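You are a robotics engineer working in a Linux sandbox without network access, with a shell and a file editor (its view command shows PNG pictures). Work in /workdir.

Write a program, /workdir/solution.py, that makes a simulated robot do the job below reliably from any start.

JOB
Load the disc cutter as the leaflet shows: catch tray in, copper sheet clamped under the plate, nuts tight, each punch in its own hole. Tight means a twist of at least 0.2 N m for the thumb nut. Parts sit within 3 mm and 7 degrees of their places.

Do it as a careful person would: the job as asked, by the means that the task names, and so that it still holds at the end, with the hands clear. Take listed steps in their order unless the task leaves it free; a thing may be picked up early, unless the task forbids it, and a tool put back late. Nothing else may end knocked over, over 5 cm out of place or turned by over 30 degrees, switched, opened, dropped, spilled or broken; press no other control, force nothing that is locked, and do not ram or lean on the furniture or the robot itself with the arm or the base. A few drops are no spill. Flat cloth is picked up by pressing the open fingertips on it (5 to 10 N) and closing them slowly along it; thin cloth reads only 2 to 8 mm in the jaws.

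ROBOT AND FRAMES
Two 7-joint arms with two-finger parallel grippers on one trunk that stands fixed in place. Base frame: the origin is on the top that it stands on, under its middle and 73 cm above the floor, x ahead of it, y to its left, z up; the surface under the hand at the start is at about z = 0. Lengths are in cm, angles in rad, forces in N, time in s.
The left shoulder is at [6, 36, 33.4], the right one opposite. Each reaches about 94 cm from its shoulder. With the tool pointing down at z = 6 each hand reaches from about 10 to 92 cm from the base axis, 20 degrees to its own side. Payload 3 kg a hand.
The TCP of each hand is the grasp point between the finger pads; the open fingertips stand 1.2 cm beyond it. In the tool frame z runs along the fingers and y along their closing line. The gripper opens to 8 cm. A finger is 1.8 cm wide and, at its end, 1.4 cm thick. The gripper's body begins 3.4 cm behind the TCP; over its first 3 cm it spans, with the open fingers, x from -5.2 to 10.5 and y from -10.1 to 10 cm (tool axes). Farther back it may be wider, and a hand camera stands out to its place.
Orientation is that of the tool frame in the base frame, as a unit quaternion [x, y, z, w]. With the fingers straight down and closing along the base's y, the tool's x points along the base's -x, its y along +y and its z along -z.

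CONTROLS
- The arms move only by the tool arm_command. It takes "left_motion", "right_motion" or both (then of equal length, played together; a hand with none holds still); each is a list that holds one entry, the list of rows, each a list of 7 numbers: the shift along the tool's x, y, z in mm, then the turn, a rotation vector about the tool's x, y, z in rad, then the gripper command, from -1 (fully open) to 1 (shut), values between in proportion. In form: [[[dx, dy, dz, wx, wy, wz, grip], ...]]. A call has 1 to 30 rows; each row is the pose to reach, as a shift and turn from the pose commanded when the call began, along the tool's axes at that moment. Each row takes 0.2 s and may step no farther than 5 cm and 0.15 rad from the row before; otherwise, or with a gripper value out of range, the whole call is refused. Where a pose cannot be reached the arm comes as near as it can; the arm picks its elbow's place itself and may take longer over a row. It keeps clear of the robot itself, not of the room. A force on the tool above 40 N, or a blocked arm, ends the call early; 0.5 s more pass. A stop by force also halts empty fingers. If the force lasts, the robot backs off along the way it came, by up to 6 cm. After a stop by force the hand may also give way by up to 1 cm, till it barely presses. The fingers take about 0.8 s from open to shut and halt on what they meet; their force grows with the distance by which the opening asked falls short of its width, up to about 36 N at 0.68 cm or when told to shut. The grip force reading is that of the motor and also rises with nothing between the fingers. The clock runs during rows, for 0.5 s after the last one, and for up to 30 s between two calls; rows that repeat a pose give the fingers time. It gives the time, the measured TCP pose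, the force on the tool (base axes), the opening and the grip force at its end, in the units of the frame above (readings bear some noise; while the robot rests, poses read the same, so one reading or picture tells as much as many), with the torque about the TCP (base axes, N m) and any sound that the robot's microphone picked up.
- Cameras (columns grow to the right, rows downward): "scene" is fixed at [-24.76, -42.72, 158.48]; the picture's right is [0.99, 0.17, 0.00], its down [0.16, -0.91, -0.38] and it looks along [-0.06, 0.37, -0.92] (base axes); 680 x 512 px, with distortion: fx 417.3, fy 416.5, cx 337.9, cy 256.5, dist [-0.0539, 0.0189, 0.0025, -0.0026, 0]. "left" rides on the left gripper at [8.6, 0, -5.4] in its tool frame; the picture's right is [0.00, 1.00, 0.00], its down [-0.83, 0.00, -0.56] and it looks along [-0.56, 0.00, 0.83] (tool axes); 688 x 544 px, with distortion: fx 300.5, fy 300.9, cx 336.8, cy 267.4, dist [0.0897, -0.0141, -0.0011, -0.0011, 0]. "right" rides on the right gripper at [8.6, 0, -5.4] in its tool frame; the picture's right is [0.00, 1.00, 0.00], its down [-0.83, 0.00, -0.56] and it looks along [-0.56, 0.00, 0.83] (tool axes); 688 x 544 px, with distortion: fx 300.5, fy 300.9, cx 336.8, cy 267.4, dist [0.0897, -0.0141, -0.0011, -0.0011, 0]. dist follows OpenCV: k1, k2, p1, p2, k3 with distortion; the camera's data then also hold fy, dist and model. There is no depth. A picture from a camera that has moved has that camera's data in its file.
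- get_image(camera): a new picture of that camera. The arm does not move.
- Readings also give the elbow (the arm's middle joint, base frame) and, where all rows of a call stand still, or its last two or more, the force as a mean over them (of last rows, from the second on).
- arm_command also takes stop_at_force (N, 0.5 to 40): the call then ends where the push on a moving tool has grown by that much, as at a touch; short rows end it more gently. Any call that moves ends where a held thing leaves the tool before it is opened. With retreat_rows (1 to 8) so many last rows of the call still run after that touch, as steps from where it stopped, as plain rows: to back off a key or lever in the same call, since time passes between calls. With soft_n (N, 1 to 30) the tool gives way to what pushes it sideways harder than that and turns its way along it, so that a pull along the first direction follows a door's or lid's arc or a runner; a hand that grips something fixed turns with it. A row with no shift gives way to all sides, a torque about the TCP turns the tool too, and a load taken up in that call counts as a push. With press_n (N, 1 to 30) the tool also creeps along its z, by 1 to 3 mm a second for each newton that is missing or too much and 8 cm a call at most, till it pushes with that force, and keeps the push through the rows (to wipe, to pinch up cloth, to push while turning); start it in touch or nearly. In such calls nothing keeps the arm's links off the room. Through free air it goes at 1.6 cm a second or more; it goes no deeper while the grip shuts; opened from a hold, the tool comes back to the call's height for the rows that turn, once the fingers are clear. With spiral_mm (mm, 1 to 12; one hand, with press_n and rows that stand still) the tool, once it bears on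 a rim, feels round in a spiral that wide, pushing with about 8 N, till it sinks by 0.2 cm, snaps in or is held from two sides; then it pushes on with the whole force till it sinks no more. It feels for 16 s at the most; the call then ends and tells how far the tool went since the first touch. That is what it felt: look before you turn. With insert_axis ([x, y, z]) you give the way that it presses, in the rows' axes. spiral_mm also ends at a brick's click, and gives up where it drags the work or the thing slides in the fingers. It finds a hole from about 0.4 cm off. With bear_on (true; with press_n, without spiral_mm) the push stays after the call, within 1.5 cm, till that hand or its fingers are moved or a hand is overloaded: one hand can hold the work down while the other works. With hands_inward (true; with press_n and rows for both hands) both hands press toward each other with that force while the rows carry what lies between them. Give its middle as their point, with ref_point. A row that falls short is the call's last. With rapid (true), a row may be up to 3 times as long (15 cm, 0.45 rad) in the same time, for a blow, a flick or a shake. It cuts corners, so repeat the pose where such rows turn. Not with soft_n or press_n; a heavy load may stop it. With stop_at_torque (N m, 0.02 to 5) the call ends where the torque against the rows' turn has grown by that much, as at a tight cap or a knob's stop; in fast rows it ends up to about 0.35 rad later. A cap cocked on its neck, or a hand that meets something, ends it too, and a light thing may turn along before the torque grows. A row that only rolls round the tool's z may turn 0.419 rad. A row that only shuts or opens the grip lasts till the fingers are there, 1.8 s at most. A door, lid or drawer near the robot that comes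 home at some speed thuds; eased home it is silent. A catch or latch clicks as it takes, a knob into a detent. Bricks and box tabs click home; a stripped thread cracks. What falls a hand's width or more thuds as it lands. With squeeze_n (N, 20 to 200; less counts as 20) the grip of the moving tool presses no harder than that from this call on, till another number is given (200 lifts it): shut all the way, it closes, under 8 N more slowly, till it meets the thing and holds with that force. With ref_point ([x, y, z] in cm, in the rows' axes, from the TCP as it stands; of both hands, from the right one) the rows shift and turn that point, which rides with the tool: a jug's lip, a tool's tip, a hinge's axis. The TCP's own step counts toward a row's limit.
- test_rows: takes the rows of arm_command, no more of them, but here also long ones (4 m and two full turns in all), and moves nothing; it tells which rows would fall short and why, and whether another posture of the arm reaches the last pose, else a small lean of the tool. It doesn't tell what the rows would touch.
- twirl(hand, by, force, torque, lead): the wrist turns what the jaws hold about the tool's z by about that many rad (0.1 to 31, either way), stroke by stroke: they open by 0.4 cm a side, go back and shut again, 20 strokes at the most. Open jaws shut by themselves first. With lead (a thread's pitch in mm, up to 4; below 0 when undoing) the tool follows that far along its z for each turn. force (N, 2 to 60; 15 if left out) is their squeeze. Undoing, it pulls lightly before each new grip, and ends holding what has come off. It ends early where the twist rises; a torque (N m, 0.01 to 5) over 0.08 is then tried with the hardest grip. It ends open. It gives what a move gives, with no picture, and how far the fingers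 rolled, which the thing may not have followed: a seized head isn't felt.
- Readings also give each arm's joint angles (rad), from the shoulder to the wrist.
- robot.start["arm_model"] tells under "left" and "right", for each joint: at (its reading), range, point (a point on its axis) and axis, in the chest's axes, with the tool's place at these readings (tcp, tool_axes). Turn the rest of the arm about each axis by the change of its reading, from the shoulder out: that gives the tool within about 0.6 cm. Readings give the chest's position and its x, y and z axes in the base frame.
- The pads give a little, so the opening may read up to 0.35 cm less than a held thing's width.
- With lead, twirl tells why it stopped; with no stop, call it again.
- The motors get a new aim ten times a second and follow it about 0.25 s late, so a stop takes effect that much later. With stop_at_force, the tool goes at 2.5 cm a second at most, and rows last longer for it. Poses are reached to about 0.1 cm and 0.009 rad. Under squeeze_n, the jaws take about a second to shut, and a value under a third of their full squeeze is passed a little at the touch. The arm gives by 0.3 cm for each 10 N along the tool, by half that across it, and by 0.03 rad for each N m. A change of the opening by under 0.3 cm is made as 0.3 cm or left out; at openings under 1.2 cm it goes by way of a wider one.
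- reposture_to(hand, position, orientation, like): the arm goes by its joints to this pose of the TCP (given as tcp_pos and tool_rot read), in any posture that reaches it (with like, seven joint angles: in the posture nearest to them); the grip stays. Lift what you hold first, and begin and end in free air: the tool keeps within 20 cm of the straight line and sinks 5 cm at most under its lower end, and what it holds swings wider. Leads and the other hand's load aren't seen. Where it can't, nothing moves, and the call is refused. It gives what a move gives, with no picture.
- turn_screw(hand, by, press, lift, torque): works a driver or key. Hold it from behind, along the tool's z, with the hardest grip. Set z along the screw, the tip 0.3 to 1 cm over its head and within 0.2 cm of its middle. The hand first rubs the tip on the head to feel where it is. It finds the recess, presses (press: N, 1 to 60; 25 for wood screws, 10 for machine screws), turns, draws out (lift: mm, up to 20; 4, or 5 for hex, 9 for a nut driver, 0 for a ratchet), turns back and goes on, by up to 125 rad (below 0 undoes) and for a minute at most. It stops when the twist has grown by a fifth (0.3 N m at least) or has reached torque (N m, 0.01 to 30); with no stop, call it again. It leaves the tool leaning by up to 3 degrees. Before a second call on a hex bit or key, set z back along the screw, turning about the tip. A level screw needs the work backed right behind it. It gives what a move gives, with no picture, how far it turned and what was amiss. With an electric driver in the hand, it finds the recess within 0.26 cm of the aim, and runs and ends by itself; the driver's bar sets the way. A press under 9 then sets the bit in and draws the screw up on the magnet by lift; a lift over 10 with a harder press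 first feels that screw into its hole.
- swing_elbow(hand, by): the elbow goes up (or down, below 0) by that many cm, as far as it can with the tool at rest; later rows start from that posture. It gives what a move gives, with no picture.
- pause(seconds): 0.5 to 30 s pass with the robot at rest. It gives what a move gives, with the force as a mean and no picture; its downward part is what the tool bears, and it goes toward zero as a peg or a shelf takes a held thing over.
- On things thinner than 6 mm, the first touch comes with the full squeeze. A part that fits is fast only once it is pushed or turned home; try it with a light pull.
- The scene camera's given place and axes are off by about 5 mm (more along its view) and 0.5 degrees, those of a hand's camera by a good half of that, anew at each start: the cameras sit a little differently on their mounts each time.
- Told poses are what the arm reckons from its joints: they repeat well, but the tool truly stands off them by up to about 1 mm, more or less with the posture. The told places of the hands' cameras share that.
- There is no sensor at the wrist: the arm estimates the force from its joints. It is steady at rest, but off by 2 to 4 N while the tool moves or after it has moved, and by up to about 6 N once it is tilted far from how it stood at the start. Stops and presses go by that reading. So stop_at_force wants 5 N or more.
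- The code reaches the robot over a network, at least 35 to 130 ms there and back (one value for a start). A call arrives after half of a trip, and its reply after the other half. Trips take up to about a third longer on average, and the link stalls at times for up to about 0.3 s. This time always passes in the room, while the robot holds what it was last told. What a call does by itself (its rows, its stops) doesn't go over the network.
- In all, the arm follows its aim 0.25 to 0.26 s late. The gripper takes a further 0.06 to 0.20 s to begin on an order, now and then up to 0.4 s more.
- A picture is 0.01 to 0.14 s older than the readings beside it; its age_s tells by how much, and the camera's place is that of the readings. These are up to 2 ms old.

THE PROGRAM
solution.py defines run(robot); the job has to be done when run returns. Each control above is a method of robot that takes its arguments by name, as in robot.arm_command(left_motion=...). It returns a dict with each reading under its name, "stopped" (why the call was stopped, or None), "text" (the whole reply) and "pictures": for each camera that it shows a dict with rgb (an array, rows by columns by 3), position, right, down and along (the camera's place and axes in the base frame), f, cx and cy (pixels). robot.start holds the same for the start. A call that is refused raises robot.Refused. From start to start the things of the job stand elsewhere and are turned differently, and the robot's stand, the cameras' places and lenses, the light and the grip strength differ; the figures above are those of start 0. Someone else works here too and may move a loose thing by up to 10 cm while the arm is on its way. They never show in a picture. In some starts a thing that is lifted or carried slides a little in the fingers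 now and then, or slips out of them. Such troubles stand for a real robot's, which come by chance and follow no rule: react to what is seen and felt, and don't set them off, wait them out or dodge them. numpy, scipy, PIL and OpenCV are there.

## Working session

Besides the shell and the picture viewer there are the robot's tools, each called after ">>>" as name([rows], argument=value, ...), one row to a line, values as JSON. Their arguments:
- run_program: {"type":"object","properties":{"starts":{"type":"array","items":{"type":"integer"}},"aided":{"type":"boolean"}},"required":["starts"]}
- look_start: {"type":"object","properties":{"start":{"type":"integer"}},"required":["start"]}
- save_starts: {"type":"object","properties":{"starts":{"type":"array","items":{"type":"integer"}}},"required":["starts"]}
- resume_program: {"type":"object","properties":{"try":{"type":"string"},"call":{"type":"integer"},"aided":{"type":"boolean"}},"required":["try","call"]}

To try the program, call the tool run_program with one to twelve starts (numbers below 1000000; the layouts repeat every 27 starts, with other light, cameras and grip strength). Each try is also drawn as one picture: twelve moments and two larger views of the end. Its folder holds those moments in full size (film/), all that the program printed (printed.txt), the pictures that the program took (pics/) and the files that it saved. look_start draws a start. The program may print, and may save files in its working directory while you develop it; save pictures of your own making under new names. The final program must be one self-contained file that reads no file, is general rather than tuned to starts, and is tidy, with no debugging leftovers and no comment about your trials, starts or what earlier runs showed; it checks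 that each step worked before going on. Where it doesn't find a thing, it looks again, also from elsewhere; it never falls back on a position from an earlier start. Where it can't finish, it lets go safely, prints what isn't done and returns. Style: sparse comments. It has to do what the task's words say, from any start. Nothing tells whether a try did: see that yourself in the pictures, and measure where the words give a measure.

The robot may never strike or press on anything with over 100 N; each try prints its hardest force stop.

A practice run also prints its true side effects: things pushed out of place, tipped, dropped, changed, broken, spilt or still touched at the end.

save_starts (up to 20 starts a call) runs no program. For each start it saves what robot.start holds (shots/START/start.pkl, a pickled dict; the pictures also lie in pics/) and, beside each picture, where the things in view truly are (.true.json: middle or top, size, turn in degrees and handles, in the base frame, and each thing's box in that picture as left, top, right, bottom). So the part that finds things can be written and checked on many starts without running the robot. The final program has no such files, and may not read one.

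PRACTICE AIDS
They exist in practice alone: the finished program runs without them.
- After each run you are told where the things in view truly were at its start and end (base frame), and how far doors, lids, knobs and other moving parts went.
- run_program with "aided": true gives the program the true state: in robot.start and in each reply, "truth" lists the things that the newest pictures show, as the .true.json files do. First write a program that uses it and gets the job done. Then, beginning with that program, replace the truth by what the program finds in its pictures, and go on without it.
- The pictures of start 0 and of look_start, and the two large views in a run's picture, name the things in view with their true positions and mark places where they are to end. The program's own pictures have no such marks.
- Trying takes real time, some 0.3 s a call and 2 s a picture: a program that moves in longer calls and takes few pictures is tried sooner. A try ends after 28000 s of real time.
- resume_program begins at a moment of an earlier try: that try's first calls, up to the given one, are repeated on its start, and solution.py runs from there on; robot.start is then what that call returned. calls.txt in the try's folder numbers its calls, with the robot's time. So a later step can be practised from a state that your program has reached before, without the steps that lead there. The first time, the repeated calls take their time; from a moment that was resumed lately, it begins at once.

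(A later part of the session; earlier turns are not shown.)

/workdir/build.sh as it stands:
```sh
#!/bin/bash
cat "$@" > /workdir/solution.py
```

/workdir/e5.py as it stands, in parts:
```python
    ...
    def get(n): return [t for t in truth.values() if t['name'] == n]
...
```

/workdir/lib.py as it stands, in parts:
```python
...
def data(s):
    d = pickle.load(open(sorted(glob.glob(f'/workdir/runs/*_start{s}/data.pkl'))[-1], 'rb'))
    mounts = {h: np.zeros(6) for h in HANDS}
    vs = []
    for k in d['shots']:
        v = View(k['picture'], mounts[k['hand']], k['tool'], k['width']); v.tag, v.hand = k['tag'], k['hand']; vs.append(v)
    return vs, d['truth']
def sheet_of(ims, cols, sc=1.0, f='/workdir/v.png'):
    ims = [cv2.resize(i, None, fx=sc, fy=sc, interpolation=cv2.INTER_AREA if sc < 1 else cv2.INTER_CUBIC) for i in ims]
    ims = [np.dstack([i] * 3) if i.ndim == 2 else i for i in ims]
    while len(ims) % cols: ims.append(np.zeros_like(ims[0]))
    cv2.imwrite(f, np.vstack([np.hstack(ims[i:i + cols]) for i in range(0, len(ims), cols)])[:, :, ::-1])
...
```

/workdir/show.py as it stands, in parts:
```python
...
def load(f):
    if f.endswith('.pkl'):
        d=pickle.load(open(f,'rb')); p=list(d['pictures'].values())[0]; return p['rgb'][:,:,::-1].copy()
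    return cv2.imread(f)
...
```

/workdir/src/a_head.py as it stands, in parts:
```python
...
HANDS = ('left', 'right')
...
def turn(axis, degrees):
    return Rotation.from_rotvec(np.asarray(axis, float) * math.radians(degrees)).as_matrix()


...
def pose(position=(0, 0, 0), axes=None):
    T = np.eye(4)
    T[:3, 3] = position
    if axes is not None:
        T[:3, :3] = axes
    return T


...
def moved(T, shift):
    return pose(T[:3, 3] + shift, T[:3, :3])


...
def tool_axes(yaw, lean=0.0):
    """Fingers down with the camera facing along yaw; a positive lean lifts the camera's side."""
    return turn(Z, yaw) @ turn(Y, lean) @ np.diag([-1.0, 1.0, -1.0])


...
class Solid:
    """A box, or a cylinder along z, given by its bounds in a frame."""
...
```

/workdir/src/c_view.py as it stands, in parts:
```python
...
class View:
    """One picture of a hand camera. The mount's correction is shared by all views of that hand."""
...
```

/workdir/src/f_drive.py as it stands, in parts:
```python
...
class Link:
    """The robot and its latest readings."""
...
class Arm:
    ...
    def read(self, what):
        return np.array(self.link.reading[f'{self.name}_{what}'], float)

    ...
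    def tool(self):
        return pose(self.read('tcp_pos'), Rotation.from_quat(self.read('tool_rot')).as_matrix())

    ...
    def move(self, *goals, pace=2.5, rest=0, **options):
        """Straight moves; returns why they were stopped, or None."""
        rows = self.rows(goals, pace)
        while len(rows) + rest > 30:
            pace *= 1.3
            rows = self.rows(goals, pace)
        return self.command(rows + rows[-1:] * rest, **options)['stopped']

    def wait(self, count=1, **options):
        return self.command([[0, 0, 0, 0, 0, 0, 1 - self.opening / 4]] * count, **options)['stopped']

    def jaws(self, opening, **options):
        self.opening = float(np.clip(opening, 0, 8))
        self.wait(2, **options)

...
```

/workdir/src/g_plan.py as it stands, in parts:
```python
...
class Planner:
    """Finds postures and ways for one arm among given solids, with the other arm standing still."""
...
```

```bash
cd /workdir && python3 summ2.py $(seq 0 26) && cat shots/0/pics/000_right.true.json | head -c 2500; ls runs
```

```text
0: base 28.6,4.1 | tray(-6.4,-22.1,1.8 y-165) p14(10.9,-0.6,3.5) plate(-12.6,-1.0,1.1 y-94 T13) p19(13.6,-22.3,3.5) p16(15.6,6.1,2.6) nut(-16.8,14.2,0.8) nut(5.3,27.8,1.7) p22(7.6,36.8,2.6)
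1: base 33.6,9.1 | tray(-8.2,-25.2,1.8 y-86) plate(10.5,0.0,2.3 y-90) p19(-7.0,-4.5,3.5) p16(-12.8,17.1,0.8 y87 T90) nut(5.0,19.0,1.7) nut(26.6,29.4,0.8) p22(-13.7,24.1,1.1 y-89 T90)
2: base 33.6,9.1 | tray(-10.0,-28.3,1.8 y-33) plate(10.4,-1.6,2.3 y97) p19(2.8,-21.9,3.5) p16(5.3,17.3,3.5) nut(-7.4,-3.3,1.7) nut(19.4,29.9,0.8) p22(26.1,22.7,2.6)
3: base 33.6,4.1 | tray(-11.7,-23.1,1.6 y84 T8) p14(-9.9,-4.8,3.5) plate(10.5,0.0,2.3 y-90) p19(3.9,-18.8,3.5) p16(19.7,21.3,2.6) nut(-17.6,2.5,0.8) nut(-16.5,7.6,0.8) p22(6.5,32.4,2.6)
4: base 28.6,4.1 | tray(0.4,-19.6,1.8 y-18) plate(10.5,0.0,2.3 y-90) p19(-9.2,-8.8,3.5) p16(16.6,20.8,0.8 y90 T90) nut(16.7,31.7,0.8) p22(17.0,25.1,1.1 y97 T90)
5: base 33.6,9.1 | tray(-15.4,-15.3,1.3 y-60 T5) p14(-8.3,-26.2,3.5) plate(10.8,-2.1,2.3 y-80) p19(-3.0,-19.3,3.5) p16(16.6,16.7,0.8 y91 T90) nut(15.4,26.0,1.3 y-87 T90) p22(-17.8,5.1,2.6)
6: base 33.6,9.1 | tray(1.7,-18.8,1.8 y-91) p14(4.9,-31.6,0.8 y-179 T89) plate(10.5,0.0,2.3 y-90) p19(-16.0,-16.6,2.6) p16(-12.6,17.3,0.8 y-91 T90) nut(-13.2,-6.7,0.8) nut(-7.9,3.8,1.7) p22(19.1,29.7,2.6)
7: base 33.6,14.1 | tray(-6.4,-21.5,1.8 y-180) p14(-12.9,-11.8,0.7 y90 T90) plate(10.5,0.0,2.3 y-90) p16(-14.1,16.5,2.6) nut(-14.7,6.5,0.8) nut(15.0,26.2,0.9 T19) p22(-8.0,1.6,3.5)
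8: base 28.6,4.1 | tray(-6.5,-25.5,1.8 y58) p14(-8.2,-11.9,3.5) plate(10.5,0.0,2.3 y-90) p19(4.7,-13.7,3.5) p16(17.6,29.1,2.6) nut(-18.7,16.5,0.8) nut(5.8,27.0,1.7)
9: base 28.6,4.1 | tray(-3.3,-20.5,1.8 y-90) p14(-13.5,-17.2,2.6) plate(-9.2,-1.7,1.5 y-85) p19(17.7,-28.5,2.6) p16(16.6,33.0,2.6) nut(0.2,34.0,0.8) nut(12.4,1.8,1.7) p22(7.9,2.2,3.5)
10: base 33.6,4.1 | tray(-13.9,2.6,1.5 y21 T4) plate(10.5,0.0,2.3 y-90) p19(-15.5,-16.5,2.6) p16(-12.7,15.1,2.6) nut(-10.8,21.7,1.1 y17 T49) nut(4.9,32.7,0.8) p22(-20.0,15.6,2.6)
11: base 33.6,9.1 | tray(-9.6,-19.4,1.8 y-164) p14(3.9,-13.6,3.5) plate(8.2,1.9,2.1 y89 T13) p19(5.0,-18.0,3.5) p16(15.7,12.8,2.6) nut(19.9,26.7,0.8) p22(-15.4,10.7,2.6)
12: base 28.6,9.1 | tray(-8.4,-25.2,1.8 y120) p14(5.2,-24.7,3.5) plate(10.5,0.0,2.3 y-90) p19(13.3,-22.5,3.5) p16(-8.2,-0.5,3.5) nut(17.4,25.7,0.8) nut(21.0,33.7,0.8) p22(-2.5,31.9,2.6)
13: base 28.6,9.1 | tray(-3.3,-20.5,1.8 y-90) p14(4.4,-27.4,3.5) plate(10.5,0.0,2.3 y-90) p19(24.0,-28.7,2.6) p16(5.5,35.3,2.6) nut(6.0,26.5,1.7) nut(24.7,31.5,0.8) p22(22.3,24.3,2.6)
14: base 33.6,9.1 | tray(-12.3,-9.0,1.5 y81 T7) p14(-19.1,-18.7,2.6) plate(10.5,0.0,2.3 y-90) p19(16.7,-14.7,0.9 y-89 T90) p16(19.9,27.3,2.6) nut(-15.6,11.6,0.8) nut(-8.4,4.7,1.7) p22(2.2,32.9,2.6)
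15: base 33.6,4.1 | tray(-3.3,-20.5,1.8 y-90) p14(-12.6,-19.9,0.7 y-89 T90) plate(9.8,2.9,2.3 y92) p19(6.3,-12.9,3.5) p16(-14.7,11.5,2.6) nut(-13.7,23.3,0.8) nut(-7.2,5.8,1.7) p22(-17.6,2.2,2.6)
16: base 33.6,4.1 | tray(-4.1,-19.7,1.8 y-170) p14(12.9,-12.2,3.5) plate(10.5,0.0,2.3 y-90) p16(13.9,17.1,3.5) nut(-9.6,-0.8,1.7) p22(8.6,36.2,2.6)
17: base 0.0,0.0 | tray(31.3,-15.8,1.8 y8) cu(29.0,29.1,2.2 y-90) p14(24.4,-3.4,3.5) plate(44.1,9.1,2.3 y-90) p19(37.4,-6.9,3.5) p16(51.8,36.6,2.6) p10(43.6,29.1,3.5) nut(9.3,17.9,0.8) nut(47.3,39.9,0.8) p12(43.6,-6.3,3.5) p22(50.2,-9.5,1.1 y90 T90)
18: base 33.6,14.1 | tray(-18.7,-16.5,0.9 y-38) plate(10.5,0.0,2.3 y-90) p16(5.8,23.8,3.5) nut(-10.8,2.9,1.1 y163 T51) nut(13.6,16.3,1.7) p22(6.1,-16.8,3.5)
19: base 0.0,0.0 | tray(19.8,-19.3,1.8 y-1) cu(24.0,24.1,2.2 y-90) p14(43.4,-10.7,2.6) plate(39.1,4.1,2.3 y-90) p19(30.4,-28.9,2.6) p16(34.5,23.3,3.5) p10(38.6,24.1,3.5) nut(13.2,7.3,0.8) nut(32.6,31.4,1.7) p12(38.6,-11.3,3.5) p22(10.9,12.2,2.6)
20: base 33.6,9.1 | tray(-8.0,-22.3,1.8 y-107) p14(14.6,-31.0,2.6) plate(10.5,0.0,2.3 y-90) p19(3.4,-15.9,3.5) p16(-23.0,7.9,2.6) nut(-7.8,-4.0,1.7) nut(0.3,33.7,0.8) p22(14.8,31.8,2.6)
21: base 33.6,9.1 | tray(-2.6,-25.6,1.8 y2) p14(-9.2,-6.5,3.5) plate(10.5,0.0,2.3 y-90) p19(17.1,-22.4,0.9 y93 T90) nut(11.4,33.5,0.8) p22(-13.7,-11.5,1.1 y91 T90)
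22: base 23.6,4.1 | tray(-8.7,-19.0,1.8 y4) p14(13.7,-12.4,3.5) plate(10.5,0.0,2.3 y-90) p19(0.9,-18.4,3.5) p16(1.0,17.7,3.5) nut(-6.9,-9.3,1.7) nut(13.8,19.8,1.7) p22(-13.8,10.7,2.6)
23: base 33.6,9.1 | tray(-12.0,-22.9,1.5 y-76 T8) plate(10.5,0.0,2.3 y-90) p16(6.9,26.7,3.5) nut(-16.4,13.5,0.8) nut(-13.2,-0.5,0.8) p22(5.9,-14.2,3.5)
24: base 33.6,9.1 | tray(-3.3,-20.5,1.8 y-90) plate(10.5,0.0,2.3 y-90) p19(-17.8,-14.2,2.6) p16(17.1,33.4,2.6) nut(-20.3,1.9,0.8) nut(-10.7,19.8,1.2 y-17 T54) p22(-2.9,36.0,2.6)
25: base 33.6,9.1 | tray(-11.4,-18.9,1.7 y-23 T6) p14(12.5,-20.9,3.5) plate(10.5,0.0,2.3 y-90) p19(-2.1,-32.0,2.6) p16(-17.5,2.5,2.6) nut(-10.7,14.4,1.2 y83 T53) nut(-1.1,32.8,0.8) p22(-12.6,-3.7,1.1 y85 T90)
26: base 0.0,0.0 | tray(28.4,-19.0,1.8 y-73) cu(24.0,24.1,2.2 y-90) p14(16.3,3.5,1.1 y0 T102) plate(39.1,4.1,2.3 y-90) p16(36.4,38.0,2.6) p10(38.6,24.1,3.5) nut(9.1,16.8,0.8) p12(38.6,-11.3,3.5) p22(25.3,40.2,2.6)
{"time_s": 0.0, "things": [{"name": "catch tray", "centre": [22.2, -18.0, 1.8], "size": [13.2, 9.3, 1.8], "yaw": -165.0, "tilt": 0, "foot_top_z": [0.9, 2.7]}, {"name": "copper sheet", "centre": [24.0, 24.1, 2.2], "size": [15.0, 5.4, 0.1], "yaw": -90.0, "tilt": 0, "foot_top_z": [2.1, 2.2]}, {"name": "guide plate", "centre": [16.0, 3.1, 1.1], "size": [20.0, 4.2, 1.2], "yaw": -94.0, "tilt": 13, "foot_top_z": [0.0, 2.1]}, {"name": "ten millimetre punch", "centre": [38.6, 24.1, 3.5], "size": [1.0, 1.0, 5.2], "yaw": -90.0, "tilt": 0, "foot_top_z": [0.9, 6.1]}, {"name": "fourteen millimetre punch", "centre": [39.5, 3.5, 3.5], "size": [1.4, 1.4, 5.2], "yaw": -20.0, "tilt": 0, "foot_top_z": [0.9, 6.1]}, {"name": "sixteen millimetre punch", "centre": [44.2, 10.2, 2.6], "size": [1.6, 1.6, 5.2], "yaw": 72.0, "tilt": 0, "foot_top_z": [0.0, 5.2], "box": [615, -18, 705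, 23]}, {"name": "nineteen millimetre punch", "centre": [42.2, -18.2, 3.5], "size": [1.9, 1.9, 5.2], "yaw": -152.0, "tilt": 0, "foot_top_z": [0.9, 6.1], "box": [241, -15, 273, 0]}, {"name": "twenty-two millimetre punch", "centre": [36.2, 40.9, 2.6], "size": [2.2, 2.2, 5.2], "yaw": -88.0, "tilt": 0, "foot_top_z": [0.0, 5.2]}, {"name": "thumb nut", "centre": [11.8, 18.3, 0.8], "size": [2.6, 2.6, 1.5], "yaw": -135.0, "tilt": 0, "foot_top_z": [0.0, 1.5]}, {"name": "thumb nut", "centre": [33.9, 31.9, 1.7], "size": [2.6, 2.6, 1.5], "yaw": -133.0, "tilt": 0, "foot_top_z": [0.9, 2.4]}, {"name": "leaflet", "centre": [57.0, 5.2, 13.3], "size": [42.0, 19.3, 26.5], "yaw": -89.0, "tilt": 0, "foot_top_z": [0.0, 26.5], "box": [268, 50, 707, 507]}, {"name": "green work board", "centre": [30.6, 4.1, 1.2], "size": [56.0, 24.0, 2.3], "yaw": -90.0, "tilt": 0, "foot_top_z": [0.0, 2.3], "box": [184, -29, 712, -12]}, {"name": "disc cutter base", "centre": [28.6, 4.1, 4.5], "size": [20.8, 8.0, 7.1], "yaw": -90.0, "tilt": 0, "foot_top_z": [0.9, 8.0]}, {"name": "blue cloth", "centre": [40.1, -41.9, 1.6], "corners": [[31.0, -30.8, 0.1], [37.7, -53.7, 0.4], [44.8, -51.9, 0.5], [40.4, -27.3, 1.0]], "top_z": 5.0, "own_corners": [[44.8, -51.9, 0.5], [39.6, -42.2, 0.1], [31.0, -30.8, 0.1], [46.8, -43.8, 0.1]], "lies_open": 0.26, "box": [-41, -30, 90, 62]}]}002_start1
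004_start3
005_start3
006_start3
007_start13
008_start1
008_start5
009_start0
009_start10
009_start11
009_start21
009_start25
009_start26
009_start29
009_start4
009_start44
009_start7
```

```bash
cd /workdir && cat > t.py <<'E'
exec(open('lib.py').read())
vs,tr=data(10)
print([(v.hand,v.tag) for v in vs])
sheet_of([v.rgb[::-1,::-1] for v in vs if v.tag=='survey'][:6],3,0.85)
E
python3 t.py
```

```text
[('right', 'survey'), ('right', 'survey'), ('right', 'survey'), ('right', 'survey'), ('right', 'die'), ('right', 'die'), ('right', 'die'), ('right', 'copper sheet'), ('right', 'guide plate'), ('right', 'twelve millimetre punch'), ('right', 'sixteen millimetre punch'), ('right', 'thumb nut'), ('right', 'thumb nut'), ('right', 'fourteen millimetre punch'), ('left', 'survey'), ('left', 'survey'), ('left', 'survey'), ('left', 'die'), ('left', 'die'), ('left', 'die'), ('left', 'catch tray'), ('left', 'catch tray'), ('left', 'nineteen millimetre punch')]
```

View /workdir/v.png

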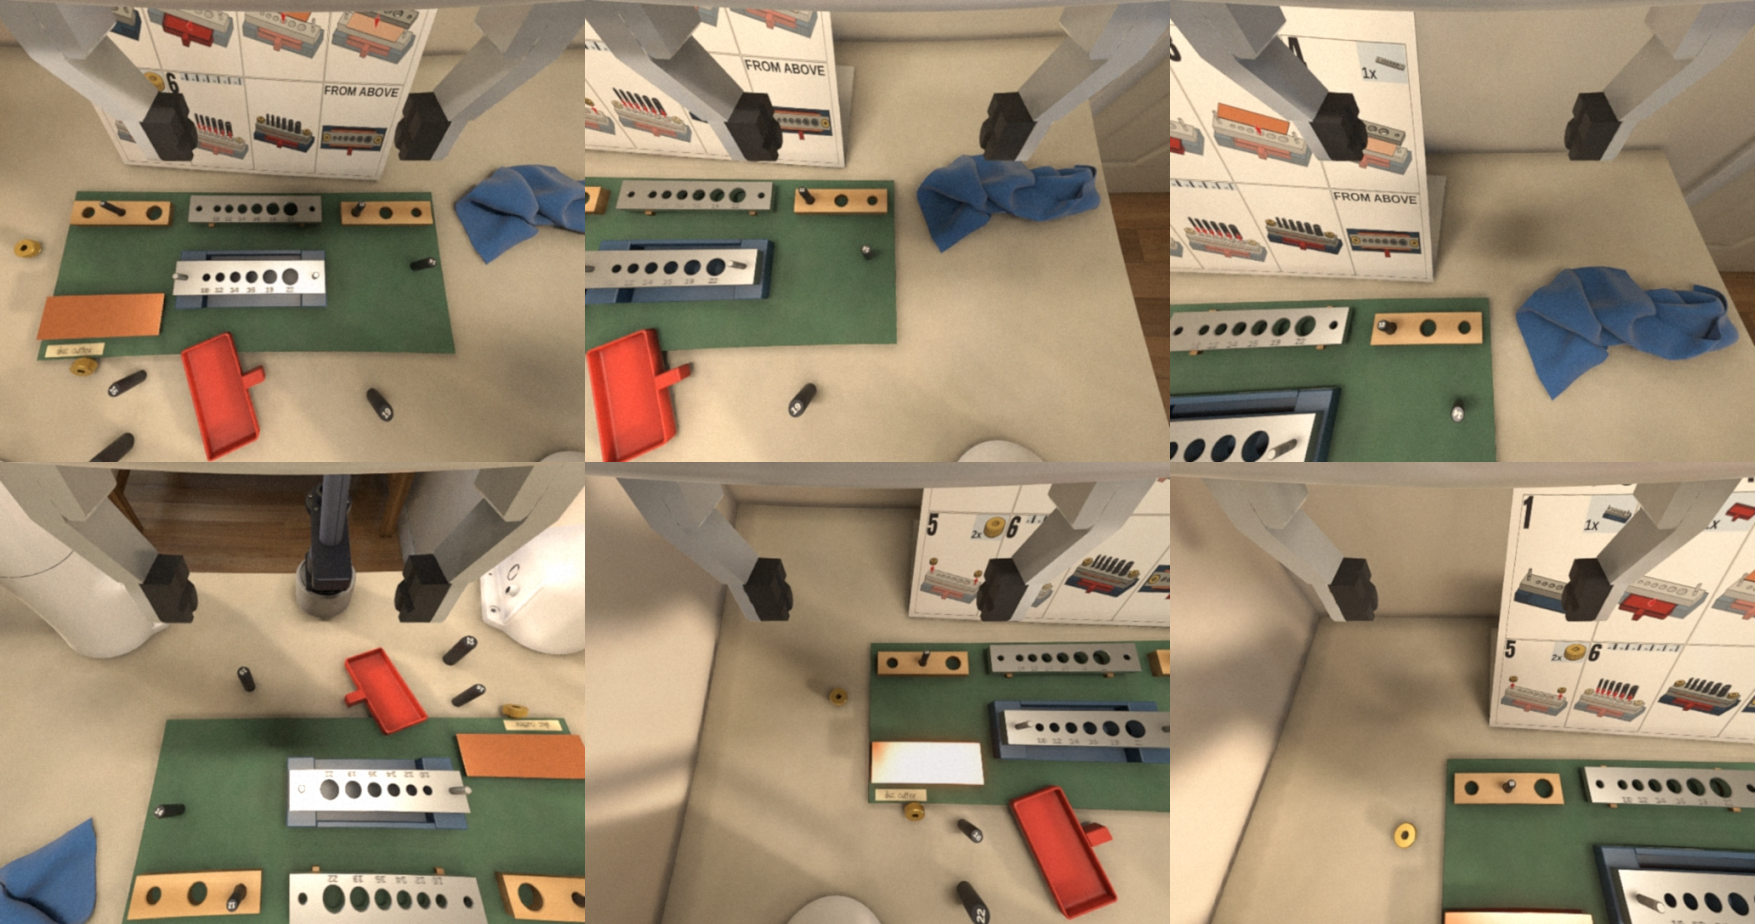

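```bash
cd /workdir && cat > e6.py <<'E'
import pickle
def run(robot):
    link = Link(robot); arms = {h: Arm(link, h) for h in HANDS}
    shots = []
    def look(h, tag):
        a = arms[h]; a.wait(); r = robot.get_image(camera=h)
        shots.append(dict(tag=tag, hand=h, picture=r['pictures'][h], tool=a.tool, width=a.width, joints=a.joints, truth=r.get('truth')))
        pickle.dump(dict(shots=shots, truth=[]), open('phys.pkl', 'wb'))
        for t in r.get('truth', []):
            if tag.split()[0] in t['name']: print('   truth', t['name'], np.round(np.array(t['centre']) - C[:3, 3], 2), t['yaw'], t['tilt'])
    C = pose((28.6, 9.1, 0))
    def st(a, tag):
        r = link.reading
        print(tag, 'pos', np.round(a.tool[:3, 3] - C[:3, 3], 2), 'F', a.read('contact_force'), 'w', a.width, 'ff', a.read('finger_force'), 'stop', r['stopped'], 't', r['time_s'])
    room = [Solid(C, (-90, 52.3, 0), (100, 90, 150)), Solid(pose((46, 0, 0), turn(Y, 26.8)), (0, -20, 0), (6, 40, 29.7))]; things = [Solid(C, (-4, -10.4, 0), (4, 10.4, 5))]; supports = [Solid(pose(), (-5, -60, -10), (90, 70, 0))]
    def P(h): return Planner(arms[h], arms['left' if h == 'right' else 'right'], room, things, supports)
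    for a in arms.values(): a.move(moved(a.tool, Z * max(1, 37 - a.tool[2, 3])), pace=3)
    PARK = {'left': pose((46, 40, 45), tool_axes(0)), 'right': pose((38, -50, 40), tool_axes(0))}
    def visit(h, T):
        if not P(h).visit([T]): print('no way', h); raise SystemExit
    visit('right', PARK['right'])
    L = arms['left']; R = arms['right']
    g = C @ pose((-6.7, -20.5, 2.3), tool_axes(0))
    visit('left', moved(g, 8 * Z)); look('left', 'tray above'); L.jaws(3.6); L.move(g, rest=1); st(L, 'at tab')
    L.jaws(0, squeeze_n=40); st(L, 'gripped'); print(link.reading['text'])
    look('left', 'tray gripped')
    L.move(moved(g, 6 * Z)); st(L, 'lifted'); look('left', 'tray lifted')
    d = C @ pose((-4.75 - 7.6, 0, 2.3 + 0.3 + 0.15), tool_axes(0))
    L.move(moved(d, 5.5 * Z), d, rest=1); st(L, 'before slot'); look('left', 'tray before')
    L.move(moved(d, 7.2 * X), stop_at_force=7); st(L, 'in slot'); look('left', 'tray in')
    L.move(moved(L.tool, 1.0 * X), pace=0.2, stop_at_force=6); st(L, 'at stop'); look('left', 'tray stop')
    L.jaws(3); L.move(moved(L.tool, 8 * Z)); look('left', 'tray done')
    visit('left', PARK['left'])
    g = C @ pose((-4.6, 20, 2.4), tool_axes(90))
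    visit('right', moved(g, 8 * Z)); look('right', 'sheet above'); R.jaws(7); R.move(g, rest=1); st(R, 'at sheet')
    R.jaws(0, squeeze_n=20); st(R, 'gripped'); print(link.reading['text']); look('right', 'sheet gripped')
    R.move(moved(g, 8 * Z)); st(R, 'lifted'); look('right', 'sheet lifted')
    d = C @ pose((0, 0, 5.45), tool_axes(90))
    R.move(moved(d, 5 * Z), moved(d, 0.1 * Z), rest=1); st(R, 'down'); look('right', 'sheet down')
    R.jaws(7); R.move(moved(d, 8 * Z)); look('right', 'sheet done')
    g = C @ pose((10.5, 0, 2.6), tool_axes(90))
    R.move(moved(g, 10 * Z)); look('right', 'plate above'); R.jaws(6); R.move(g, rest=1); st(R, 'at plate')
    R.jaws(0, squeeze_n=60); st(R, 'gripped'); look('right', 'plate gripped')
    R.move(moved(g, 8 * Z)); st(R, 'lifted'); look('right', 'plate lifted')
    d = C @ pose((0, 0, 5.2 + 0.9), tool_axes(90))
    R.move(moved(d, 4.5 * Z), moved(d, 3.1 * Z), rest=1); st(R, 'over studs'); look('right', 'plate over')
    R.move(d, pace=0.3, stop_at_force=6); st(R, 'down'); look('right', 'plate down')
E
./build.sh src/*.py e6.py
```

```text
(no output)
```

>>> run_program(starts=[13], aided=true)

```text
start 13: the program ran to its end; ended at 34 s after 28 calls; force stops 0; side effects: none; picture: runs/010_start13/film.png
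truly, at the start (base frame, cm): catch tray middle [25.3, -11.4, 1.8], turned -90.0 degrees; copper sheet middle [24.0, 29.1, 2.2], turned -90.0 degrees; guide plate middle [39.1, 9.1, 2.3], turned -90.0 degrees; ten millimetre punch middle [38.6, 29.1, 3.5], turned -90.0 degrees; twelve millimetre punch middle [38.6, -6.3, 3.5], turned -90.0 degrees; fourteen millimetre punch middle [33.0, -18.3, 3.5], turned 148.0 degrees; sixteen millimetre punch middle [34.1, 44.4, 2.6], turned 154.0 degrees; nineteen millimetre punch middle [52.6, -19.6, 2.6], turned 51.0 degrees; twenty-two millimetre punch middle [50.9, 33.4, 2.6], turned 60.0 degrees; thumb nut middle [34.6, 35.6, 1.7], turned 77.0 degrees; thumb nut middle [53.3, 40.6, 0.8], turned -29.0 degrees; leaflet middle [54.5, 6.8, 13.3], turned -91.0 degrees; disc cutter base middle [28.6, 9.1, 4.5], turned -90.0 degrees; green work board middle [30.6, 9.1, 1.2], turned -90.0 degrees
truly, at the end (base frame, cm): catch tray middle [21.8, 9.4, 2.0], turned -89.0 degrees; copper sheet middle [24.0, 29.1, 2.2], turned -90.0 degrees; guide plate middle [39.1, 9.1, 2.3], turned -90.0 degrees; ten millimetre punch middle [38.6, 29.1, 3.5], turned -90.0 degrees; twelve millimetre punch middle [38.6, -6.3, 3.5], turned -90.0 degrees; fourteen millimetre punch middle [33.0, -18.3, 3.5], turned 148.0 degrees; sixteen millimetre punch middle [34.1, 44.4, 2.6], turned 154.0 degrees; nineteen millimetre punch middle [52.6, -19.6, 2.6], turned 51.0 degrees; twenty-two millimetre punch middle [50.9, 33.4, 2.6], turned 60.0 degrees; thumb nut middle [34.6, 35.6, 1.7], turned 77.0 degrees; thumb nut middle [53.3, 40.6, 0.8], turned -29.0 degrees; blue cloth middle [40.1, -36.9, 1.6], its own corners [[44.8, -46.9, 0.5], [39.6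, -37.2, 0.1], [31.0, -25.8, 0.1], [46.8, -38.8, 0.1]], 26% lying open
   truth catch tray [ -3.3 -20.5   1.8] -90.0 0
at tab pos [ -6.72 -20.47   2.33] F [-2.  -1.   3.8] w 3.57 ff 0.1 stop None t 12.0
gripped pos [ -6.72 -20.48   2.34] F [-2.5 -0.4  6.3] w 1.54 ff 40.8 stop None t 13.4
time_s: 13.4
left_tcp_pos: [21.88, -11.38, 2.34]
left_tool_rot: [0.0, 1.0, -0.002, 0.001]
left_contact_force: [-2.5, -0.4, 6.3]
left_mean force: [-1.93, -0.99, 4.01]
left_ft_torque: [0.31, -0.29, 0.16]
left_width: 1.54
left_finger_force: 40.8
left_joint angles: [0.988, 0.506, 0.208, 2.349, -0.337, 0.309, 1.492]
left_elbow: [16.9, 16.4, 57.11]
right_tcp_pos: [38.01, -49.99, 39.98]
right_tool_rot: [-0.002, 1.0, 0.0, 0.001]
right_contact_force: [1.2, 1.7, -0.9]
right_mean force: [1.12, 1.74, -0.85]
right_ft_torque: [-0.23, 0.13, 0.13]
right_width: 8.0
right_finger_force: 0.0
right_joint angles: [-0.787, -0.703, 0.302, 2.512, 0.202, 1.312, -0.609]
right_elbow: [-2.41, -23.98, 62.61]
left joints allow a turn about the tool's z of: [5.76, -1.396]
chest position: [-0.02, -0.04, 33.4]
chest axes: [[1.0, 0.0, 0.0], [0.0, 1.0, 0.0], [0.0, 0.0, 1.0]]
   truth catch tray [ -3.4 -20.5   1.8] -90.0 0
lifted pos [ -6.68 -20.5    8.26] F [-0.9 -0.8  0.3] w 1.54 ff 41.4 stop None t 15.6
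   truth catch tray [ -3.3 -20.5   7.7] -90.0 0
before slot pos [-12.34  -0.02   7.04] F [-2.4 -2.   1.4] w 1.54 ff 41.1 stop None t 20.1
   truth catch tray [-9.   0.   6.5] -89.0 1
in slot pos [-9.99 -0.05  5.56] F [-4.  -2.6  1.5] w 1.54 ff 40.7 stop stopped in row 2 (left hand): the force on the tool changed by as much as was asked; the commanded pose now lies on the row's line, as far along as the tool got t 24.2
   truth catch tray [-6.6  0.   5.1] -89.0 0
at stop pos [-10.    -0.1    5.58] F [-4.1 -1.8  1.8] w 1.54 ff 41.3 stop stopped in row 3 (left hand): the force on the tool changed by as much as was asked; the commanded pose now lies on the row's line, as far along as the tool got t 26.3
   truth catch tray [-6.6 -0.1  5.1] -89.0 0
   truth catch tray [-6.8  0.3  2. ] -89.0 4
no way right
```

```bash
cd /workdir && python3 - <<'E'
s=open('e6.py').read()
s=s.replace("""    visit('right', PARK['right'])
    L = arms['left']; R = arms['right']
    g = C @ pose((-6.7, -20.5, 2.3), tool_axes(0))
    visit('left', moved(g, 8 * Z))""","""    visit('right', PARK['right'])
    L = arms['left']; R = arms['right']
    g = C @ pose((-6.7, -20.5, 2.3), tool_axes(0, 15))
    visit('left', moved(g, 8 * Z))""")
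s=s.replace("2.3 + 0.3 + 0.15), tool_axes(0))","2.3 + 0.3 + 0.15), tool_axes(0, 15))")
s=s.replace("L.move(moved(d, 7.2 * X), stop_at_force=7)","L.move(moved(d, 5.6 * X), stop_at_force=9)").replace("L.move(moved(L.tool, 1.0 * X), pace=0.2, stop_at_force=6); st(L, 'at stop')","st(L, 'at stop')")
s=s.replace("(-4.6, 20, 2.4)","(-4.6, 16, 2.4)").replace("(0, 0, 5.45)","(0, -4, 5.45)").replace("; print(link.reading['text'])","")
open('e6.py','w').write(s)
E
./build.sh src/*.py e6.py
```

```text
(no output)
```

>>> run_program(starts=[13], aided=true)

```text
start 13: the program ran to its end; ended at 69 s after 63 calls; force stops 1, the hardest at 68 N; side effects: cutter sheet is still touched; picture: runs/011_start13/film.png
truly, at the start (base frame, cm): catch tray middle [25.3, -11.4, 1.8], turned -90.0 degrees; copper sheet middle [24.0, 29.1, 2.2], turned -90.0 degrees; guide plate middle [39.1, 9.1, 2.3], turned -90.0 degrees; ten millimetre punch middle [38.6, 29.1, 3.5], turned -90.0 degrees; twelve millimetre punch middle [38.6, -6.3, 3.5], turned -90.0 degrees; fourteen millimetre punch middle [33.0, -18.3, 3.5], turned 148.0 degrees; sixteen millimetre punch middle [34.1, 44.4, 2.6], turned 154.0 degrees; nineteen millimetre punch middle [52.6, -19.6, 2.6], turned 51.0 degrees; twenty-two millimetre punch middle [50.9, 33.4, 2.6], turned 60.0 degrees; thumb nut middle [34.6, 35.6, 1.7], turned 77.0 degrees; thumb nut middle [53.3, 40.6, 0.8], turned -29.0 degrees; leaflet middle [54.5, 6.8, 13.3], turned -91.0 degrees; disc cutter base middle [28.6, 9.1, 4.5], turned -90.0 degrees; green work board middle [30.6, 9.1, 1.2], turned -90.0 degrees
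truly, at the end (base frame, cm): catch tray middle [20.6, 9.1, 1.9], turned -89.0 degrees; copper sheet middle [28.7, 10.0, 6.6], turned -90.0 degrees; guide plate middle [39.0, 7.3, 2.3], turned -89.0 degrees; ten millimetre punch middle [38.6, 29.1, 3.5], turned -90.0 degrees; twelve millimetre punch middle [38.6, -6.3, 3.5], turned -90.0 degrees; fourteen millimetre punch middle [33.0, -18.3, 3.5], turned 148.0 degrees; sixteen millimetre punch middle [34.1, 44.4, 2.6], turned 154.0 degrees; twenty-two millimetre punch middle [50.9, 33.4, 2.6], turned 60.0 degrees; thumb nut middle [34.6, 35.6, 1.7], turned 77.0 degrees; thumb nut middle [53.3, 40.6, 0.8], turned -29.0 degrees; disc cutter base middle [29.1, 11.3, 4.5], turned -87.0 degrees; green work board middle [30.6, 9.1, 1.2], turned -90.0 degrees; leaflet middle [55.0, 6.8, 13.3], turned -91.0 degrees
f 0.0 stop None t 12.0
gripped pos [ -6.77 -20.44   2.32] F [-1.7 -0.9  2.8] w 1.6 ff 41.4 stop None t 13.4
   truth catch tray [ -3.4 -20.5   1.8] -90.0 0
lifted pos [ -6.66 -20.56   8.28] F [-0.7 -0.5 -0.5] w 1.6 ff 40.7 stop None t 15.6
   truth catch tray [ -3.2 -20.6   7.8] -90.0 0
before slot pos [-1.233e+01  1.000e-02  2.740e+00] F [-2.9  0.6  5.6] w 1.54 ff 40.6 stop None t 19.7
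   truth catch tray [-8.   0.1  2.2] -89.0 0
in slot pos [-12.25   0.04   2.75] F [-2.1  0.6  0.5] w 1.54 ff 41.3 stop stopped in row 1 (left hand): the force on the tool changed by as much as was asked; the commanded pose now lies on the row's line, as far along as the tool got t 21.8
   truth catch tray [-7.9  0.1  2.2] -89.0 0
at stop pos [-12.26   0.07   2.78] F [-2.7  0.8  2.2] w 1.54 ff 41.2 stop None t 22.6
   truth catch tray [-7.9  0.1  2.2] -89.0 0
   truth catch tray [-8.   0.   1.9] -89.0 4
   truth copper sheet [-4.6 20.   2.2] -90.0 0
at sheet pos [-4.58 15.96  2.39] F [-1.1  2.5 -1.6] w 6.99 ff 0.0 stop None t 39.5
gripped pos [-4.58 15.97  2.39] F [-1.1  3.  -1.5] w 5.34 ff 20.4 stop None t 41.3
   truth copper sheet [-4.6 20.   2.2] -90.0 0
lifted pos [-4.61 15.96 10.39] F [-1.6  1.3 -2.3] w 5.34 ff 20.3 stop None t 43.7
   truth copper sheet [-4.6 20.  10.2] -90.0 0
down pos [ 0.07 -3.9   6.33] F [-0.2  2.4 -0.1] w 3.86 ff 0.2 stop stopped in row 12 (right hand): the force on the tool passed its limit at 68 N (the readings are from after the stop); the commanded pose is now the measured one t 47.8
   truth copper sheet [0.2 0.8 7.5] -89.0 9
   truth copper sheet [0.1 0.8 6.7] -90.0 11
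   truth guide plate [10.5  0.   2.3] -90.0 0
at plate pos [10.53  0.25  3.38] F [-2.7 -0.1 20.1] w 5.99 ff 0.1 stop None t 58.4
gripped pos [10.53  0.25  3.35] F [ 0.4  4.2 15.4] w 4.22 ff 41.1 stop None t 59.8
   truth guide plate [10.5  0.   2.3] -90.0 0
lifted pos [10.25 -0.22  9.84] F [ 0.2  2.4 -1.2] w 0.51 ff 0.0 stop stopped in row 3 (right hand): the held thing left the tool; the commanded pose is now the measured one t 62.1
   truth guide plate [10.4 -1.8  2.3] -89.0 0
over studs pos [0.02 0.02 9.24] F [ 0.   1.9 -0.7] w 0.0 ff 31.8 stop None t 65.1
   truth guide plate [10.4 -1.8  2.3] -89.0 0
down pos [0.04 0.02 8.31] F [2.1 2.1 0.2] w 0.0 ff 31.9 stop stopped in row 5 (right hand): the force on the tool changed by as much as was asked; the commanded pose now lies on the row's line, as far along as the tool got t 67.8
   truth guide plate [10.4 -1.8  2.3] -89.0 0
```

```bash
cd /workdir && cat >> lib.py <<'E'
def phys(run, f='phys.pkl'):
    d = pickle.load(open(glob.glob(f'/workdir/runs/{run}*/{f}')[0], 'rb'))
    mounts = {h: np.zeros(6) for h in HANDS}; vs = []
    for k in d['shots']:
        v = View(k['picture'], mounts[k['hand']], k['tool'], k['width']); v.tag, v.hand, v.truth = k['tag'], k['hand'], k.get('truth'); vs.append(v)
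    return vs
def lab(im, t):
    im = np.ascontiguousarray(im); cv2.putText(im, t, (5, 20), 0, 0.7, (0, 255, 255), 2); return im
E
cat > t.py <<'E'
exec(open('lib.py').read())
vs=phys('011')
sheet_of([lab(v.rgb[::-1,::-1],v.tag) for v in vs][:12],4,0.7)
E
python3 t.py; cat runs/011*/calls.txt | head -30
```

```text
1 1.0 s arm_command
2 1.8 s arm_command
3 4.8 s reposture_to
4 7.6 s reposture_to
5 8.5 s arm_command
6 8.6 s get_image
7 10.2 s arm_command
8 12.0 s arm_command
9 13.4 s arm_command
10 14.2 s arm_command
11 14.3 s get_image
12 15.6 s arm_command
13 16.4 s arm_command
14 16.5 s get_image
15 19.7 s arm_command
16 20.5 s arm_command
17 20.6 s get_image
18 21.8 s arm_command
19 22.6 s arm_command
20 22.7 s get_image
21 23.5 s arm_command
22 23.7 s get_image
23 25.3 s arm_command
24 26.7 s arm_command
25 27.5 s arm_command
26 27.6 s get_image
27 30.7 s reposture_to
28 34.7 s reposture_to
29 35.7 s reposture_to
30 36.5 s arm_command
```

View /workdir/v.png

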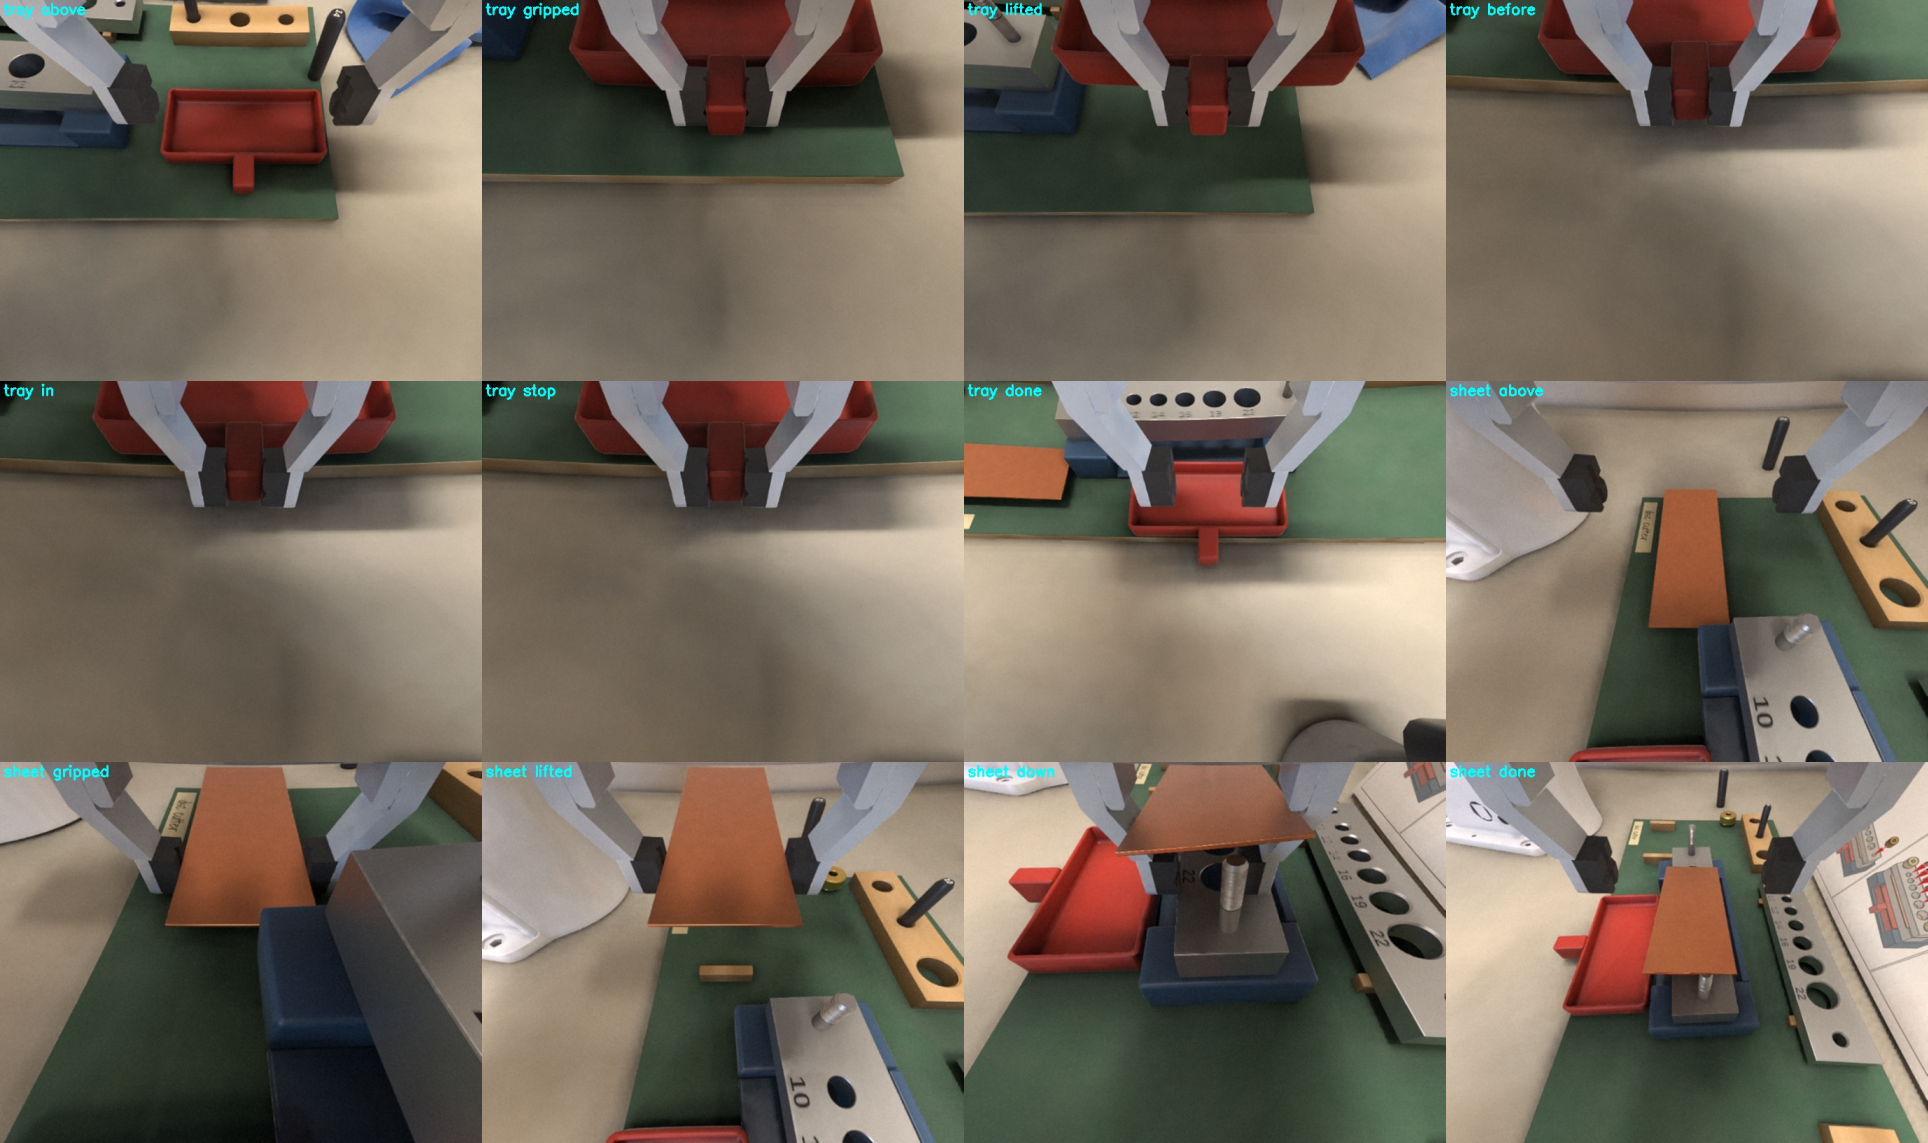

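```bash
cd /workdir && cat > t.py <<'E'
exec(open('lib.py').read())
for r in ('010','011'):
  for v in phys(r):
    print(r,v.tag,[(t['name'][:9],t['centre'],t['yaw'],t['tilt']) for t in v.truth if t['name'] in('disc cutter base','catch tray','leaflet')])
E
python3 t.py
```

```text
010 tray above [('catch tra', [25.3, -11.4, 1.8], -90.0, 0), ('disc cutt', [28.6, 9.1, 4.5], -90.0, 0), ('leaflet', [54.5, 6.8, 13.3], -91.0, 0)]
010 tray gripped [('catch tra', [25.2, -11.4, 1.8], -90.0, 0), ('disc cutt', [28.6, 9.1, 4.5], -90.0, 0), ('leaflet', [54.5, 6.8, 13.3], -91.0, 0)]
010 tray lifted [('catch tra', [25.3, -11.4, 7.7], -90.0, 0), ('disc cutt', [28.6, 9.1, 4.5], -90.0, 0), ('leaflet', [54.5, 6.8, 13.3], -91.0, 0)]
010 tray before [('catch tra', [19.6, 9.1, 6.5], -89.0, 1), ('disc cutt', [28.8, 9.5, 4.5], -89.0, 0), ('leaflet', [54.5, 6.8, 13.3], -91.0, 0)]
010 tray in [('catch tra', [22.0, 9.1, 5.1], -89.0, 0), ('disc cutt', [28.8, 9.5, 4.5], -89.0, 0), ('leaflet', [54.5, 6.8, 13.3], -91.0, 0)]
010 tray stop [('catch tra', [22.0, 9.0, 5.1], -89.0, 0), ('disc cutt', [28.8, 9.5, 4.5], -89.0, 0), ('leaflet', [54.5, 6.8, 13.3], -91.0, 0)]
010 tray done [('catch tra', [21.8, 9.4, 2.0], -89.0, 4), ('disc cutt', [28.9, 9.5, 4.5], -89.0, 0), ('leaflet', [54.5, 6.8, 13.3], -91.0, 0)]
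011 tray above [('catch tra', [25.3, -11.4, 1.8], -90.0, 0), ('disc cutt', [28.6, 9.1, 4.5], -90.0, 0), ('leaflet', [54.5, 6.8, 13.3], -91.0, 0)]
011 tray gripped [('catch tra', [25.2, -11.4, 1.8], -90.0, 0), ('disc cutt', [28.6, 9.1, 4.5], -90.0, 0), ('leaflet', [54.5, 6.8, 13.3], -91.0, 0)]
011 tray lifted [('catch tra', [25.4, -11.5, 7.8], -90.0, 0), ('disc cutt', [28.6, 9.1, 4.5], -90.0, 0), ('leaflet', [54.5, 6.8, 13.3], -91.0, 0)]
011 tray before [('catch tra', [20.6, 9.2, 2.2], -89.0, 0), ('disc cutt', [29.1, 11.3, 4.5], -87.0, 0), ('leaflet', [54.5, 6.8, 13.3], -91.0, 0)]
011 tray in [('catch tra', [20.7, 9.2, 2.2], -89.0, 0), ('disc cutt', [29.1, 11.3, 4.5], -87.0, 0), ('leaflet', [54.5, 6.8, 13.3], -91.0, 0)]
011 tray stop [('catch tra', [20.7, 9.2, 2.2], -89.0, 0), ('disc cutt', [29.1, 11.3, 4.5], -87.0, 0), ('leaflet', [54.5, 6.8, 13.3], -91.0, 0)]
011 tray done [('catch tra', [20.6, 9.1, 1.9], -89.0, 4), ('disc cutt', [29.1, 11.3, 4.5], -87.0, 0), ('leaflet', [54.5, 6.8, 13.3], -91.0, 0)]
011 sheet above [('catch tra', [20.6, 9.1, 1.9], -89.0, 4), ('disc cutt', [29.1, 11.3, 4.5], -87.0, 0), ('leaflet', [54.5, 6.8, 13.3], -91.0, 0)]
011 sheet gripped [('catch tra', [20.6, 9.1, 1.9], -89.0, 4), ('disc cutt', [29.1, 11.3, 4.5], -87.0, 0), ('leaflet', [54.5, 6.8, 13.3], -91.0, 0)]
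011 sheet lifted [('catch tra', [20.6, 9.1, 1.9], -89.0, 4), ('disc cutt', [29.1, 11.3, 4.5], -87.0, 0), ('leaflet', [54.5, 6.8, 13.3], -91.0, 0)]
011 sheet down [('catch tra', [20.6, 9.1, 1.9], -89.0, 4), ('disc cutt', [29.1, 11.3, 4.5], -87.0, 0), ('leaflet', [54.5, 6.8, 13.3], -91.0, 0)]
011 sheet done [('catch tra', [20.6, 9.1, 1.9], -89.0, 4), ('disc cutt', [29.1, 11.3, 4.5], -87.0, 0), ('leaflet', [54.5, 6.8, 13.3], -91.0, 0)]
011 plate above [('catch tra', [20.6, 9.1, 1.9], -89.0, 4), ('disc cutt', [29.1, 11.3, 4.5], -87.0, 0), ('leaflet', [54.5, 6.8, 13.3], -91.0, 0)]
011 plate gripped [('catch tra', [20.6, 9.1, 1.9], -89.0, 4), ('disc cutt', [29.1, 11.3, 4.5], -87.0, 0), ('leaflet', [55.0, 6.8, 13.3], -91.0, 0)]
011 plate lifted [('catch tra', [20.6, 9.1, 1.9], -89.0, 4), ('disc cutt', [29.1, 11.3, 4.5], -87.0, 0), ('leaflet', [55.0, 6.8, 13.3], -91.0, 0)]
011 plate over [('catch tra', [20.6, 9.1, 1.9], -89.0, 4), ('disc cutt', [29.1, 11.3, 4.5], -87.0, 0), ('leaflet', [55.0, 6.8, 13.3], -91.0, 0)]
011 plate down [('catch tra', [20.6, 9.1, 1.9], -89.0, 4), ('disc cutt', [29.1, 11.3, 4.5], -87.0, 0), ('leaflet', [55.0, 6.8, 13.3], -91.0, 0)]
```

```bash
cd /workdir && python3 - <<'E'
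s=open('e6.py').read()
s=s.replace("L.move(moved(g, 6 * Z)); st(L, 'lifted')","L.move(moved(g, 10 * Z)); st(L, 'lifted')").replace("L.move(moved(d, 5.5 * Z), d, rest=1)","L.move(moved(d, 9.5 * Z), d, rest=1)")
s=s.replace("L.move(moved(d, 5.6 * X), stop_at_force=9)","L.move(moved(d, 7.55 * X), stop_at_force=9)")
s=s.replace("""g = C @ pose((10.5, 0, 2.6), tool_axes(90))
    R.move(moved(g, 10 * Z)); look('right', 'plate above'); R.jaws(6)""","""g = C @ pose((9.0, 0, 2.6), tool_axes(90))
    R.move(moved(g, 10 * Z)); look('right', 'plate above'); R.jaws(8)""")
s=s.replace("R.jaws(0, squeeze_n=60)","R.jaws(0, squeeze_n=30)")
s=s.replace("np.round(a.tool[:3, 3] - C[:3, 3], 2)","np.round(a.tool[:3, 3] - C[:3, 3], 2).tolist()").replace("r['stopped']","(r['stopped'] or '')[:70]")
open('e6.py','w').write(s)
E
./build.sh src/*.py e6.py
```

```text
(no output)
```

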